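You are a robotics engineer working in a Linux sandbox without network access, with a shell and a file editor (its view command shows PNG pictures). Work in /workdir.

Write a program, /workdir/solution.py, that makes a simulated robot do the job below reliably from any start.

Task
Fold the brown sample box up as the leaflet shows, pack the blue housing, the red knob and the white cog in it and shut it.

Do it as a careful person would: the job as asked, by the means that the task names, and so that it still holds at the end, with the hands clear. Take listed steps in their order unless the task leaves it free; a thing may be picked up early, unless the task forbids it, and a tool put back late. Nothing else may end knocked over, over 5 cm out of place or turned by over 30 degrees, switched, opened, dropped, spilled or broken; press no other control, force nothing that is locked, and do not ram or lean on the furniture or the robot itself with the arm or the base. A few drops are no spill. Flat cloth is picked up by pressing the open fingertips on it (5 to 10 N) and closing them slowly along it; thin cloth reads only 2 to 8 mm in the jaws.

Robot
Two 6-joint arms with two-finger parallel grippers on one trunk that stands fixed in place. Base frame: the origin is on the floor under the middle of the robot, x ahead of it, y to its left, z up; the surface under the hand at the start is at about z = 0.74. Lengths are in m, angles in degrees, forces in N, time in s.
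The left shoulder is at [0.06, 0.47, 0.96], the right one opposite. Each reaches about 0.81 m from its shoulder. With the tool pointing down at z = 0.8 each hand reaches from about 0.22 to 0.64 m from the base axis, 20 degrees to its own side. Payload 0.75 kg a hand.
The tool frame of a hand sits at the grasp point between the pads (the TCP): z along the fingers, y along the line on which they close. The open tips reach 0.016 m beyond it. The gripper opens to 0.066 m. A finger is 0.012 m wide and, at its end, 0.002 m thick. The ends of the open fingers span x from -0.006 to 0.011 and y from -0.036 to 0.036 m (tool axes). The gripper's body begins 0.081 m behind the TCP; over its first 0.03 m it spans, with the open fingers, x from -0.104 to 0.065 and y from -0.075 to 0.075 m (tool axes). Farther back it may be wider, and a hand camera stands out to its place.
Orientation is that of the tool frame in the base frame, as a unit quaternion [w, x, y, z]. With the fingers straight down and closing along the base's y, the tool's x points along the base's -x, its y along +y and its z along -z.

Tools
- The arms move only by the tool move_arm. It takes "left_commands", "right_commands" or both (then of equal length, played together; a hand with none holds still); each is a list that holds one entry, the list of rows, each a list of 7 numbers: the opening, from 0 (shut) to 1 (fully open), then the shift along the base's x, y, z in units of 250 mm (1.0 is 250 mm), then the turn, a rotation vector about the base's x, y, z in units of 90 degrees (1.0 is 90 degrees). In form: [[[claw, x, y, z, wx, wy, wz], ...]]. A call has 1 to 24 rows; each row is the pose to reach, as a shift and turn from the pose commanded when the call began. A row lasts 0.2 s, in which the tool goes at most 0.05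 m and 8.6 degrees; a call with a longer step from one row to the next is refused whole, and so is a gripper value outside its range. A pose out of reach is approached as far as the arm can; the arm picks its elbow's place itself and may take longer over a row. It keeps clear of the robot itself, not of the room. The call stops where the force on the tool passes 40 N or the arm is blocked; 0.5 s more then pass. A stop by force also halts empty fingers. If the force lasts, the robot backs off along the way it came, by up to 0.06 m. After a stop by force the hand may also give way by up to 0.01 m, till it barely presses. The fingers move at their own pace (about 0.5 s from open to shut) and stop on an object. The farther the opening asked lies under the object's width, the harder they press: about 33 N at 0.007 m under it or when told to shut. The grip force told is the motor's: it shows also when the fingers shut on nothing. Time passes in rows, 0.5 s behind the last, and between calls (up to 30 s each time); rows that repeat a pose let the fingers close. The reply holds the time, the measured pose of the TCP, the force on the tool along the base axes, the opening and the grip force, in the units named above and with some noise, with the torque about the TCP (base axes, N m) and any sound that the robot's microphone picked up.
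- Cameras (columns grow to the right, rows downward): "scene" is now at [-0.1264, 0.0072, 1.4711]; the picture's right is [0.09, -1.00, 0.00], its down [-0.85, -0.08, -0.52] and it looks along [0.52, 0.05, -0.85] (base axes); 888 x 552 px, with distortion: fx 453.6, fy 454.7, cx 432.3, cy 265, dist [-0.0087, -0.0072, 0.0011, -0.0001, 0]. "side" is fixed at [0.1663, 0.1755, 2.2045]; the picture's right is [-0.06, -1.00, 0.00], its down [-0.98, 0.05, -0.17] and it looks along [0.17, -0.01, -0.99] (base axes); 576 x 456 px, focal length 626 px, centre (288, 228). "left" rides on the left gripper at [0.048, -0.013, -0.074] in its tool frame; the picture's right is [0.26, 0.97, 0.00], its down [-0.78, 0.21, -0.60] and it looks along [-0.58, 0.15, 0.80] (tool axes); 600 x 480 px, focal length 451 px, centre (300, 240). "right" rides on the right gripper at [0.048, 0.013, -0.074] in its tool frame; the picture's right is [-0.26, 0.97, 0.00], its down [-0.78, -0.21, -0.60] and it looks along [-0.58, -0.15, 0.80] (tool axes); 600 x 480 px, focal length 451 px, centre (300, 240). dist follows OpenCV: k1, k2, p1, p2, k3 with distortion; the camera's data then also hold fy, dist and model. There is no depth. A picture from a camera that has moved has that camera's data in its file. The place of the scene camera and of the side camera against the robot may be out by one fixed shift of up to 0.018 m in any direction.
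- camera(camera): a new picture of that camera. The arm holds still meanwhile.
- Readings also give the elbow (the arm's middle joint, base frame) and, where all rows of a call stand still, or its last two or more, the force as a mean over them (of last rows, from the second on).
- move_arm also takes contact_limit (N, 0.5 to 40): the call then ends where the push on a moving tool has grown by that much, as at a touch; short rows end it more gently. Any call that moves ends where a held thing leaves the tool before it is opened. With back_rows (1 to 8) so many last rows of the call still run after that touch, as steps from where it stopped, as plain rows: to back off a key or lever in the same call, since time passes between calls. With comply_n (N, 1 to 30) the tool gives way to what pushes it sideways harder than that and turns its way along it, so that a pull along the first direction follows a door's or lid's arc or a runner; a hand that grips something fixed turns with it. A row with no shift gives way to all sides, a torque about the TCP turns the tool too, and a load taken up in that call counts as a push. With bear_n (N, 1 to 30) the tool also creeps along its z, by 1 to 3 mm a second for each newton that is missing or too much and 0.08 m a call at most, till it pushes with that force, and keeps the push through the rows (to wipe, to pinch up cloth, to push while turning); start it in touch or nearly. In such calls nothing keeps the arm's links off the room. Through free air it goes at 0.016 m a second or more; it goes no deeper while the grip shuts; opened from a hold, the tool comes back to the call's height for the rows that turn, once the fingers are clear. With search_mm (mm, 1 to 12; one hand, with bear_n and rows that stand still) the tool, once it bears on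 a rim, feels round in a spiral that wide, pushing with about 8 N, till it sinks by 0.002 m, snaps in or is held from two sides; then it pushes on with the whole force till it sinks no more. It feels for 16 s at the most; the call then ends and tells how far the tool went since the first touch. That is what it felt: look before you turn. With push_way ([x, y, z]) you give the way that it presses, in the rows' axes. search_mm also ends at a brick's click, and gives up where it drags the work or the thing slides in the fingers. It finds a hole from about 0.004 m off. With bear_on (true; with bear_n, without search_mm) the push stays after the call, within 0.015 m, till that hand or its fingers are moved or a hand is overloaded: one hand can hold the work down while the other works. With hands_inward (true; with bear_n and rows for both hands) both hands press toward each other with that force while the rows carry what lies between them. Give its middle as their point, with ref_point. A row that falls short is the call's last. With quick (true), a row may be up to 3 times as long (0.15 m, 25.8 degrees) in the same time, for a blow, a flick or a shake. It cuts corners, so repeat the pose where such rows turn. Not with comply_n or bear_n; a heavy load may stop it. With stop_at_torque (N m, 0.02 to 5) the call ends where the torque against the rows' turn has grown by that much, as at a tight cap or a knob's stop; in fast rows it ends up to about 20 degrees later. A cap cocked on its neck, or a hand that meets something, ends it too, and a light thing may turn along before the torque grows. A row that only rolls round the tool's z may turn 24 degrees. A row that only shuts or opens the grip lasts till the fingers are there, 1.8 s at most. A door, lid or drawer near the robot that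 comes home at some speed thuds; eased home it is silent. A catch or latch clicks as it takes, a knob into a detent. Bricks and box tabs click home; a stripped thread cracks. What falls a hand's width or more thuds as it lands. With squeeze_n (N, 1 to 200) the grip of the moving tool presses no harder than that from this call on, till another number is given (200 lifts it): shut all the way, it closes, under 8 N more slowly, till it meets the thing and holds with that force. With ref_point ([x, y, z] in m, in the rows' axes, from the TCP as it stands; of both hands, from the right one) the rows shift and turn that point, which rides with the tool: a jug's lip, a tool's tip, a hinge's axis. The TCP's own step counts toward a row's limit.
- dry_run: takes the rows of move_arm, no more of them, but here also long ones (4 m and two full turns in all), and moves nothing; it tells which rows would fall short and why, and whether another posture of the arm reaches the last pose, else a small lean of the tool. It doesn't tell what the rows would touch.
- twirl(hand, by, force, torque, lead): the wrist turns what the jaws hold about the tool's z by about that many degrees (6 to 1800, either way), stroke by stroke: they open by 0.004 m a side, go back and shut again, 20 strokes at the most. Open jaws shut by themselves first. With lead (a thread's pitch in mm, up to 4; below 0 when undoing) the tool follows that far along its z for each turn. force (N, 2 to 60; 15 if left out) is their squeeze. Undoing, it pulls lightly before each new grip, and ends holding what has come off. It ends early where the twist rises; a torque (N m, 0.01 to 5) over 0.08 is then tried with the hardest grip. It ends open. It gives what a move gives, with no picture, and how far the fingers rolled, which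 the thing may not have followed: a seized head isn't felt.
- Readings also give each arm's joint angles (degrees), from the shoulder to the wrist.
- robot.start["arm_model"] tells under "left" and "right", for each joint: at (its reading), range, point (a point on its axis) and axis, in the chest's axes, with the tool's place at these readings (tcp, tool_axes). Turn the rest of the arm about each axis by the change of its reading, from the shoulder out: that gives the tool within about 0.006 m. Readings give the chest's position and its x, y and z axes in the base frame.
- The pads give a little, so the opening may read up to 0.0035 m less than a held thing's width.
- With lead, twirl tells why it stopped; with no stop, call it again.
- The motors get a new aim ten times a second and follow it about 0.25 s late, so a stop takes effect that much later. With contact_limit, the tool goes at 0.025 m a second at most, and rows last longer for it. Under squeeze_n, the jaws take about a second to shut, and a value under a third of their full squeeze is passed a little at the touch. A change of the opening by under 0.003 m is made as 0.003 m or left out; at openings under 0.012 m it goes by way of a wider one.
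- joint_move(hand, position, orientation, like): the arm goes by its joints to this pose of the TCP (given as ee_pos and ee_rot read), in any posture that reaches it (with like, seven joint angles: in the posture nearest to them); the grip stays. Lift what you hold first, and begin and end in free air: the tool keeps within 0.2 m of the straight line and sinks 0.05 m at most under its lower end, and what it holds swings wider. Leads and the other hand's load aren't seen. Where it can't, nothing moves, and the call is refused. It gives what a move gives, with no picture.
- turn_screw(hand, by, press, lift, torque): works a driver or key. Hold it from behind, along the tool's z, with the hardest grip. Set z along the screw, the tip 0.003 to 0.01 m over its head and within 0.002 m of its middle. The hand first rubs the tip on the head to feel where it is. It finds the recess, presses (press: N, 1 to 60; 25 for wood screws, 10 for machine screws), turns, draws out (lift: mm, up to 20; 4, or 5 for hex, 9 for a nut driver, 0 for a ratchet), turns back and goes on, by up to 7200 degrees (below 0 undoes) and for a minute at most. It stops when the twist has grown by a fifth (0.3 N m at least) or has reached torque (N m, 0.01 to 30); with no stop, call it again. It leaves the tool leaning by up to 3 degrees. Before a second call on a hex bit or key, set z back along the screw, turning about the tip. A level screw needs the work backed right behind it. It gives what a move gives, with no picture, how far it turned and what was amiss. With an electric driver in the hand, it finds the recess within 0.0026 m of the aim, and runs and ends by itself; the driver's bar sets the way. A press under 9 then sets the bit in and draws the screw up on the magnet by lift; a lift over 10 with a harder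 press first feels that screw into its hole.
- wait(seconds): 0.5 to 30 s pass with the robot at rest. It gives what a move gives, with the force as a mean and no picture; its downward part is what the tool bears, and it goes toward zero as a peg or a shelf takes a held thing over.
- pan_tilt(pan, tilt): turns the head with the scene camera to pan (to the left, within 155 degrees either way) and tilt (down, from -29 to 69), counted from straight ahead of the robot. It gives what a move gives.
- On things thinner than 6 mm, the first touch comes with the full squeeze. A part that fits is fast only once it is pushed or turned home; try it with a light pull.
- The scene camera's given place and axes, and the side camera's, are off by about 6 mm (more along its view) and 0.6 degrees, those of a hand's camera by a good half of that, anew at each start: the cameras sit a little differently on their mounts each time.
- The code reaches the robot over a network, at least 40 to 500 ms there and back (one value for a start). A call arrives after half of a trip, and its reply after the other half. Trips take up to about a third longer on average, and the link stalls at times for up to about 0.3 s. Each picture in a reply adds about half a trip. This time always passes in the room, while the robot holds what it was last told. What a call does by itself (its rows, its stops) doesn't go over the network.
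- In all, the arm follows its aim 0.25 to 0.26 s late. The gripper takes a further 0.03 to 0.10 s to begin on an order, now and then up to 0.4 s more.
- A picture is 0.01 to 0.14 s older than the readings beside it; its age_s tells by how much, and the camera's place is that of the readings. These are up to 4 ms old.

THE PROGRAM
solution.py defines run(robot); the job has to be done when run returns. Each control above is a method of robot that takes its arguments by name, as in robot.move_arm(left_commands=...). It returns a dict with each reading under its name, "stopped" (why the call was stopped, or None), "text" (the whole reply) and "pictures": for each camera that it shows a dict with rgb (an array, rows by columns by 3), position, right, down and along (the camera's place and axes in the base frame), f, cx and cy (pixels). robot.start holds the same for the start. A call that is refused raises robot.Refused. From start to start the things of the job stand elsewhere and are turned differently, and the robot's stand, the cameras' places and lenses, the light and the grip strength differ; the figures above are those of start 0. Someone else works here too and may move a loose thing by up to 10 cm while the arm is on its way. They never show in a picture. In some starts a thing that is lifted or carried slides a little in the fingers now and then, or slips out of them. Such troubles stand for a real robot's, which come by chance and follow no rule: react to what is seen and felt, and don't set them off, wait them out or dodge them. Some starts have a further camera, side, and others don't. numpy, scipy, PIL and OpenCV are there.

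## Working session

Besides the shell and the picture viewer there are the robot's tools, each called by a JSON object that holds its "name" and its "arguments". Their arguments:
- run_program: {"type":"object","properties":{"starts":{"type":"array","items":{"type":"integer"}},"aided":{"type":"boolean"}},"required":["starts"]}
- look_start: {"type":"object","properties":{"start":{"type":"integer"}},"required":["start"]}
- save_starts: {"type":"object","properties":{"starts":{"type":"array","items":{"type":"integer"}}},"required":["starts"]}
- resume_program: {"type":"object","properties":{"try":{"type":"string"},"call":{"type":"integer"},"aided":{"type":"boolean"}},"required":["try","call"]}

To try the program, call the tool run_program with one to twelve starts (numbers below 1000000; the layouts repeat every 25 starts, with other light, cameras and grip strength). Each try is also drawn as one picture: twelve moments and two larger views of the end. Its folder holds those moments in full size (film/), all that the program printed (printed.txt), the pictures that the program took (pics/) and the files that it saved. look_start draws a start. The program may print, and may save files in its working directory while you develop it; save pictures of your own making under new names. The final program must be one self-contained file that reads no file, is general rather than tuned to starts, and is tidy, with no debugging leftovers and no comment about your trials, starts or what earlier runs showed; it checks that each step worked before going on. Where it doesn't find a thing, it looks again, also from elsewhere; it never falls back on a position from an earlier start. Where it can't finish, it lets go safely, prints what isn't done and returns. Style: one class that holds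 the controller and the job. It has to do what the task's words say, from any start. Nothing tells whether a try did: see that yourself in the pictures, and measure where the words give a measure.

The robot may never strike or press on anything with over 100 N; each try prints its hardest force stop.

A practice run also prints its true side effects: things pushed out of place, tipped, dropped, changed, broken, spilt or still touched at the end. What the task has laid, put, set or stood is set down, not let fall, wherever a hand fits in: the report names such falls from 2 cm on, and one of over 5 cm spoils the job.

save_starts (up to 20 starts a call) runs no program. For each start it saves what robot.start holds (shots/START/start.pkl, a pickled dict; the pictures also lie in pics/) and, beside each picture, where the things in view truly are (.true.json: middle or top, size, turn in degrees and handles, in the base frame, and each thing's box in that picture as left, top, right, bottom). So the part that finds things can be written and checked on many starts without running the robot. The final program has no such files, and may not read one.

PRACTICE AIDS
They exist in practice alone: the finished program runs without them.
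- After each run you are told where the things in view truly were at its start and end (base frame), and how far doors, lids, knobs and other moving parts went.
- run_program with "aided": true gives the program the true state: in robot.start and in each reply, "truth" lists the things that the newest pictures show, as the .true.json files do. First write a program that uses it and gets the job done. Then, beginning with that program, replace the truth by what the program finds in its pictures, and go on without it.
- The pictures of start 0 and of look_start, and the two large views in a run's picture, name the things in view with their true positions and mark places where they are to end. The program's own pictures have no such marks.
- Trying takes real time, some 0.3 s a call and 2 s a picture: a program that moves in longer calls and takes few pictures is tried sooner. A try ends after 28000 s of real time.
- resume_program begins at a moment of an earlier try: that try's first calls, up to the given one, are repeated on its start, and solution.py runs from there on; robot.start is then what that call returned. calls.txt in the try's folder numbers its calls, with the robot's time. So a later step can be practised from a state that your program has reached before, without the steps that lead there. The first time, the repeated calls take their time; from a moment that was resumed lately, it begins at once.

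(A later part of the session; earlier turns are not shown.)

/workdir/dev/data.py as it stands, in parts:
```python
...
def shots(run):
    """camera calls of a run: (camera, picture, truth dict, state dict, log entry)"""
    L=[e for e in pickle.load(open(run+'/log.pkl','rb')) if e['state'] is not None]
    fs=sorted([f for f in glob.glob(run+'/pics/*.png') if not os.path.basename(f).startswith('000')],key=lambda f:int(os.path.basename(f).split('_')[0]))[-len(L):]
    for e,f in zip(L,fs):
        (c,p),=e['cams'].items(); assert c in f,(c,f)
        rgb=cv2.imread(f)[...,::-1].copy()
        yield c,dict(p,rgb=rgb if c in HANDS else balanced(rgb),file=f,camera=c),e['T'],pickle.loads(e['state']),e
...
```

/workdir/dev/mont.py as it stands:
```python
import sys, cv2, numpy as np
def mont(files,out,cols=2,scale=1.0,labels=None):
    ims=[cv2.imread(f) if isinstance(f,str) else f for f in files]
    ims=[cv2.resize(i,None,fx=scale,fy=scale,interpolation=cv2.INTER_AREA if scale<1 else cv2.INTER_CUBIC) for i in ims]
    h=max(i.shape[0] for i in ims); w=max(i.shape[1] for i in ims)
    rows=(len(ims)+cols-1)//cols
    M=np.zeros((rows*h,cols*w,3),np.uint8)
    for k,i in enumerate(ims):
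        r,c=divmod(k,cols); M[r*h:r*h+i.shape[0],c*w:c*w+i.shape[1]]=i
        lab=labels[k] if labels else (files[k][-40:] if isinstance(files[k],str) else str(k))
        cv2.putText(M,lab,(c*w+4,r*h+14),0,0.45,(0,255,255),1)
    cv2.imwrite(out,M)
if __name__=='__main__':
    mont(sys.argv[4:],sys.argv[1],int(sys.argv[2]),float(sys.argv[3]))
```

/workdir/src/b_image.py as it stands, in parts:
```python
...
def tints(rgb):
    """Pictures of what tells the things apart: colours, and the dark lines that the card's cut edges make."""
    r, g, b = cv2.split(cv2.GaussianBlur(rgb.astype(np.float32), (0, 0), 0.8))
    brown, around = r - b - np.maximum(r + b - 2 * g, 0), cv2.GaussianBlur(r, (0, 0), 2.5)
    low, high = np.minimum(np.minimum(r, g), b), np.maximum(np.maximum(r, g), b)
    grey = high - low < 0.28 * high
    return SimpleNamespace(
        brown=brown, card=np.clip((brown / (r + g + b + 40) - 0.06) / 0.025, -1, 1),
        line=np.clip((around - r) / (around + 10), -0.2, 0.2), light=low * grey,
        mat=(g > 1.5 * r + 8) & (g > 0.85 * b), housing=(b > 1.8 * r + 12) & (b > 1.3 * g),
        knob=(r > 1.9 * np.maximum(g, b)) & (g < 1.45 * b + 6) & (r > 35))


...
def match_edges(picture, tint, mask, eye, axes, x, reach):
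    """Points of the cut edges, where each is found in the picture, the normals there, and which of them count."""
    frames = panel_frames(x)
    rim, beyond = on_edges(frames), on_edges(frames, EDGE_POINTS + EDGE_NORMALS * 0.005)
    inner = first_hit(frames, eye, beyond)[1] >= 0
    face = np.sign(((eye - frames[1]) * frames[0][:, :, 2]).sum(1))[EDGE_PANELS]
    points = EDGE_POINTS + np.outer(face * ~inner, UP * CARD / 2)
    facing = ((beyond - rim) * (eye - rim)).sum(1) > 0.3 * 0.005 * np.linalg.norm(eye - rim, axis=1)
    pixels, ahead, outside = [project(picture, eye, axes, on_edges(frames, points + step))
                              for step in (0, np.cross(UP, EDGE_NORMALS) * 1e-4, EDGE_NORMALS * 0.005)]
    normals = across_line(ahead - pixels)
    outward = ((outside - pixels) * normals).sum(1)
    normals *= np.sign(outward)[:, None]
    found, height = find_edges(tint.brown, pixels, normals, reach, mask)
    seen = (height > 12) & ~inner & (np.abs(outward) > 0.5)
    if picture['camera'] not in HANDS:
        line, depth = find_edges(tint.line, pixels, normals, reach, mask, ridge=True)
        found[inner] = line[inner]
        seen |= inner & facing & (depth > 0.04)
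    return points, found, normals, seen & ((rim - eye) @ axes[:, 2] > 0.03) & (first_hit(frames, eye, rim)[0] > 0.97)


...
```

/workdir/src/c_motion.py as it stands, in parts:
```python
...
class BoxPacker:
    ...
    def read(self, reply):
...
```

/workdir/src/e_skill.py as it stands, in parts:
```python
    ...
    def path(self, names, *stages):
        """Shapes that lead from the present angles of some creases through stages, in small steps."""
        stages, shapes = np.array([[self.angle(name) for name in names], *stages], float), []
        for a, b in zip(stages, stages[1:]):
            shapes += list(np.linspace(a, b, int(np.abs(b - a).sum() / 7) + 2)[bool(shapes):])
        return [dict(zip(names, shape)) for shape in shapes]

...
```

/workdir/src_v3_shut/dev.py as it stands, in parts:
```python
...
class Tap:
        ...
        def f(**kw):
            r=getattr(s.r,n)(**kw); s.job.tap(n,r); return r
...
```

View /workdir/v/m.png

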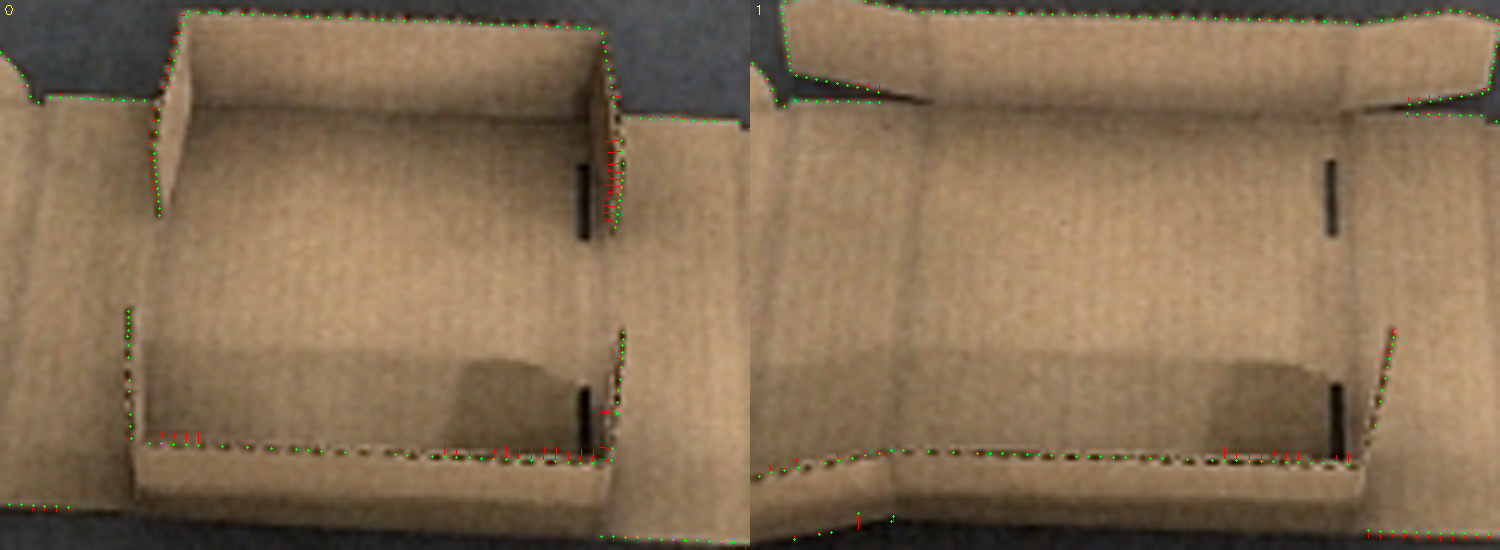

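```bash
cd /workdir && python3 - <<'E'
s=open('/workdir/src/b_image.py').read()
s=s.replace("""    brown, around = r - b - np.maximum(r + b - 2 * g, 0), cv2.GaussianBlur(r, (0, 0), 2.5)
""","""    brown, around = r - b - np.maximum(r + b - 2 * g, 0), cv2.GaussianBlur(r, (0, 0), 1.0)
    busy = cv2.GaussianBlur(np.abs(cv2.GaussianBlur(rgb[..., 0].astype(np.float32), (0, 0), 0.5) - around), (0, 0), 0.8)
""")
s=s.replace("line=np.clip((around - r) / (around + 10), -0.2, 0.2)","line=np.minimum(busy / (around + 10), 0.15)")
s=s.replace("colours, and the dark lines that the card's cut edges make","colours, and the dashed lines that the card's cut edges make")
s=s.replace("seen |= inner & facing & (depth > 0.04)","seen |= inner & facing & (depth > 0.035)")
open('/workdir/src/b_image.py','w').write(s)
E
cat > dev/t8.py <<'E'
exec(open('/workdir/dev/data.py').read())
ims=[]
for key in sys.argv[1:]:
  r=glob.glob(f'runs/{key[:3]}*')[0]
  for c,p,T,S,e in shots(r):
    if e['call']!=int(key[4:]): continue
    t=tints(p['rgb']); ims.append(cv2.cvtColor(cv2.resize((t.line[150:340,290:600]/.15*255).astype(np.uint8),None,fx=2,fy=2),8))
mont(ims,'v/m.png',2,1)
E
python3 dev/t8.py 046_307 045_229 054_504 061_691; python3 dev/t6.py | cut -c1-110 | awk 'NR%2==0'
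```

```text
027 6  -1,-0,-0.0 w0.03  0.3s
044 96  1,-0,-0.2 w0.02 ls 87-1 lfe -13+1 lbe -13+1 0.6s
044 135  1,1,-0.2 w0.02  0.3s
044 188  1,1,0.1 w0.01 rs 88+0 rfe -13+0 rbe -13+0 0.7s
044 202  0,-0,-0.4 w0.01  0.4s
045 255  0,-0,-0.4 w0.01 rfe 77+3 0.7s
045 307  0,1,-0.5 w0.01 rs 85-3 rfe 75+4 rbe 76-1 0.6s
045 363  1,1,0.5 w0.01 fw 52-3 wt 27+4 iw 22+3 rfe 81-0 0.9s
046 228  0,0,-0.1 w0.01 lfe 84+5 lbe -13-3 0.5s
046 280  -0,-0,0.0 w0.01 lbe 83+0 rfe 84+4 0.6s
046 334  -0,0,-0.4 w0.01 wt 7+3 iw 7-4 rfe 84+3 0.8s
047 393  2,0,-0.1 w0.01 wt 57+14 iw 32-4 lfe 86+3 rfe 86+9 0.8s
050 334  -1,1,-0.4 w0.01 wt 7+12 iw 6-12 rfe 84+3 0.7s
050 392  1,1,-0.3 w0.01 wt 57+14 iw 35-4 rfe 86+10 0.6s
054 405  -0,-1,-0.1 w0.05 lfe 90-9 rfe 90-6 0.5s
054 437  1,-1,-0.4 w0.06 wt 80+4 iw 99+4 lfe 90-10 rfe 90-7 0.5s
054 451  -0,1,-0.4 w0.07 lfe 90-7 rfe 90-7 0.4s
054 504  -0,0,0.6 w0.07 wt 80+4 iw 99+4 lfe 90-6 lbe 83-3 lw 92-33 rfe 90-6 0.5s
054 557  -0,0,0.6 w0.07 wt 80+3 iw 99+3 lfe 90-5 lbe 83-3 rfe 90-6 rw 102-2 0.6s
054 610  1,0,0.6 w0.08 wt 80+4 iw 99+4 fl 93-3 lfe 90-6 lbe 83-3 rfe 90-3 rw 102-3 0.6s
058 583  0,0,0.2 w0.08 fl 18+0 lfe 90+3 rfe 90-7 0.6s
058 621  1,0,0.0 w0.07 wt 80+4 iw 99+4 lfe 90-10 rfe 90+4 0.6s
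059 583  -1,1,0.4 w0.08 fl 20+2 lfe 90-6 lbe 83-4 rfe 90-7 rw 102-3 0.7s
059 619  -1,-0,0.3 w0.07 lfe 90-8 rfe 90-6 0.5s
060 684  -0,0,-0.0 w0.10 fw 90-3 wt 80+3 iw 100+3 bw 49-3 lid 40+4 fl 62-0 lfe 90+6 lbe 87+4 rfe 90-6 1.0s
060 697  -1,1,0.1 w0.09 fw 90-3 wt 80+3 iw 100+3 fl 62+3 lfe 90+6 lbe 87+4 rs 90-3 rfe 90-7 0.6s
061 691  -0,7,0.4 w0.03 fw 90-9 bw 88-4 lbe 90-3 0.6s
```

View /workdir/v/m.png

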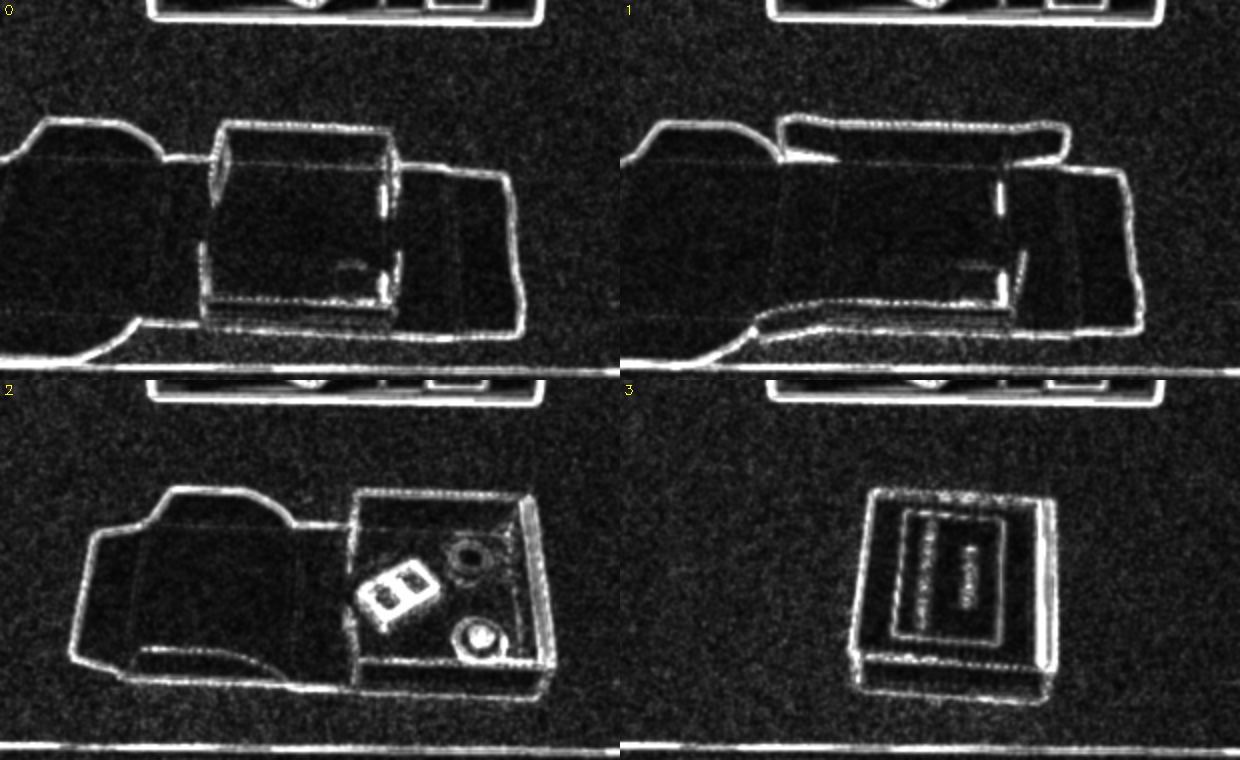

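```bash
cd /workdir && ls v | head -40; ls -la runs/003_start0/pics runs/002_start0/pics | head -40
```

```text
m.png
m1.png
m2.png
runs/002_start0/pics:
total 5428
drwxr-xr-x 2 agent agent   4096 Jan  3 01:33 .
drwxr-xr-x 4 agent agent   4096 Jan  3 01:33 ..
-rw-r--r-- 1 agent agent    195 Jan  1  1970 000_left.json
-rw-r--r-- 1 agent agent 350994 Jan  1  1970 000_left.png
-rw-r--r-- 1 agent agent    200 Jan  1  1970 000_right.json
-rw-r--r-- 1 agent agent 367698 Jan  1  1970 000_right.png
-rw-r--r-- 1 agent agent    278 Jan  1  1970 000_scene.json
-rw-r--r-- 1 agent agent 639409 Jan  1  1970 000_scene.png
-rw-r--r-- 1 agent agent    199 Jan  1  1970 000_side.json
-rw-r--r-- 1 agent agent 371749 Jan  1  1970 000_side.png
-rw-r--r-- 1 agent agent    278 Jan  1  1970 004_scene.json
-rw-r--r-- 1 agent agent 636312 Jan  1  1970 004_scene.png
-rw-r--r-- 1 agent agent    199 Jan  1  1970 005_side.json
-rw-r--r-- 1 agent agent 371052 Jan  1  1970 005_side.png
-rw-r--r-- 1 agent agent    197 Jan  1  1970 007_right.json
-rw-r--r-- 1 agent agent 384596 Jan  1  1970 007_right.png
-rw-r--r-- 1 agent agent    199 Jan  1  1970 009_right.json
-rw-r--r-- 1 agent agent 376527 Jan  1  1970 009_right.png
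-rw-r--r-- 1 agent agent    199 Jan  1  1970 012_right.json
-rw-r--r-- 1 agent agent 375750 Jan  1  1970 012_right.png
-rw-r--r-- 1 agent agent    278 Jan  1  1970 013_scene.json
-rw-r--r-- 1 agent agent 631972 Jan  1  1970 013_scene.png
-rw-r--r-- 1 agent agent    197 Jan  1  1970 017_left.json
-rw-r--r-- 1 agent agent 346757 Jan  1  1970 017_left.png
-rw-r--r-- 1 agent agent    278 Jan  1  1970 018_scene.json
-rw-r--r-- 1 agent agent 629706 Jan  1  1970 018_scene.png

runs/003_start0/pics:
total 4280
drwxr-xr-x 2 agent agent   4096 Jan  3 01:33 .
drwxr-xr-x 4 agent agent   4096 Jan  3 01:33 ..
-rw-r--r-- 1 agent agent    195 Jan  1  1970 000_left.json
-rw-r--r-- 1 agent agent 350994 Jan  1  1970 000_left.png
-rw-r--r-- 1 agent agent    200 Jan  1  1970 000_right.json
-rw-r--r-- 1 agent agent 367698 Jan  1  1970 000_right.png
-rw-r--r-- 1 agent agent    278 Jan  1  1970 000_scene.json
-rw-r--r-- 1 agent agent 639409 Jan  1  1970 000_scene.png
-rw-r--r-- 1 agent agent    199 Jan  1  1970 000_side.json
```

```bash
cd /workdir && python3 - <<'E'
import cv2,glob,sys
sys.path.insert(0,'dev')
from mont import mont
fs=[f for r in('002_start0','003_start0') for f in sorted(glob.glob(f'runs/{r}/pics/*t.png'))]
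mont(fs,'v/m.png',5,0.4,[f[5:8]+f[-14:] for f in fs])
E
```

```text
(no output)
```

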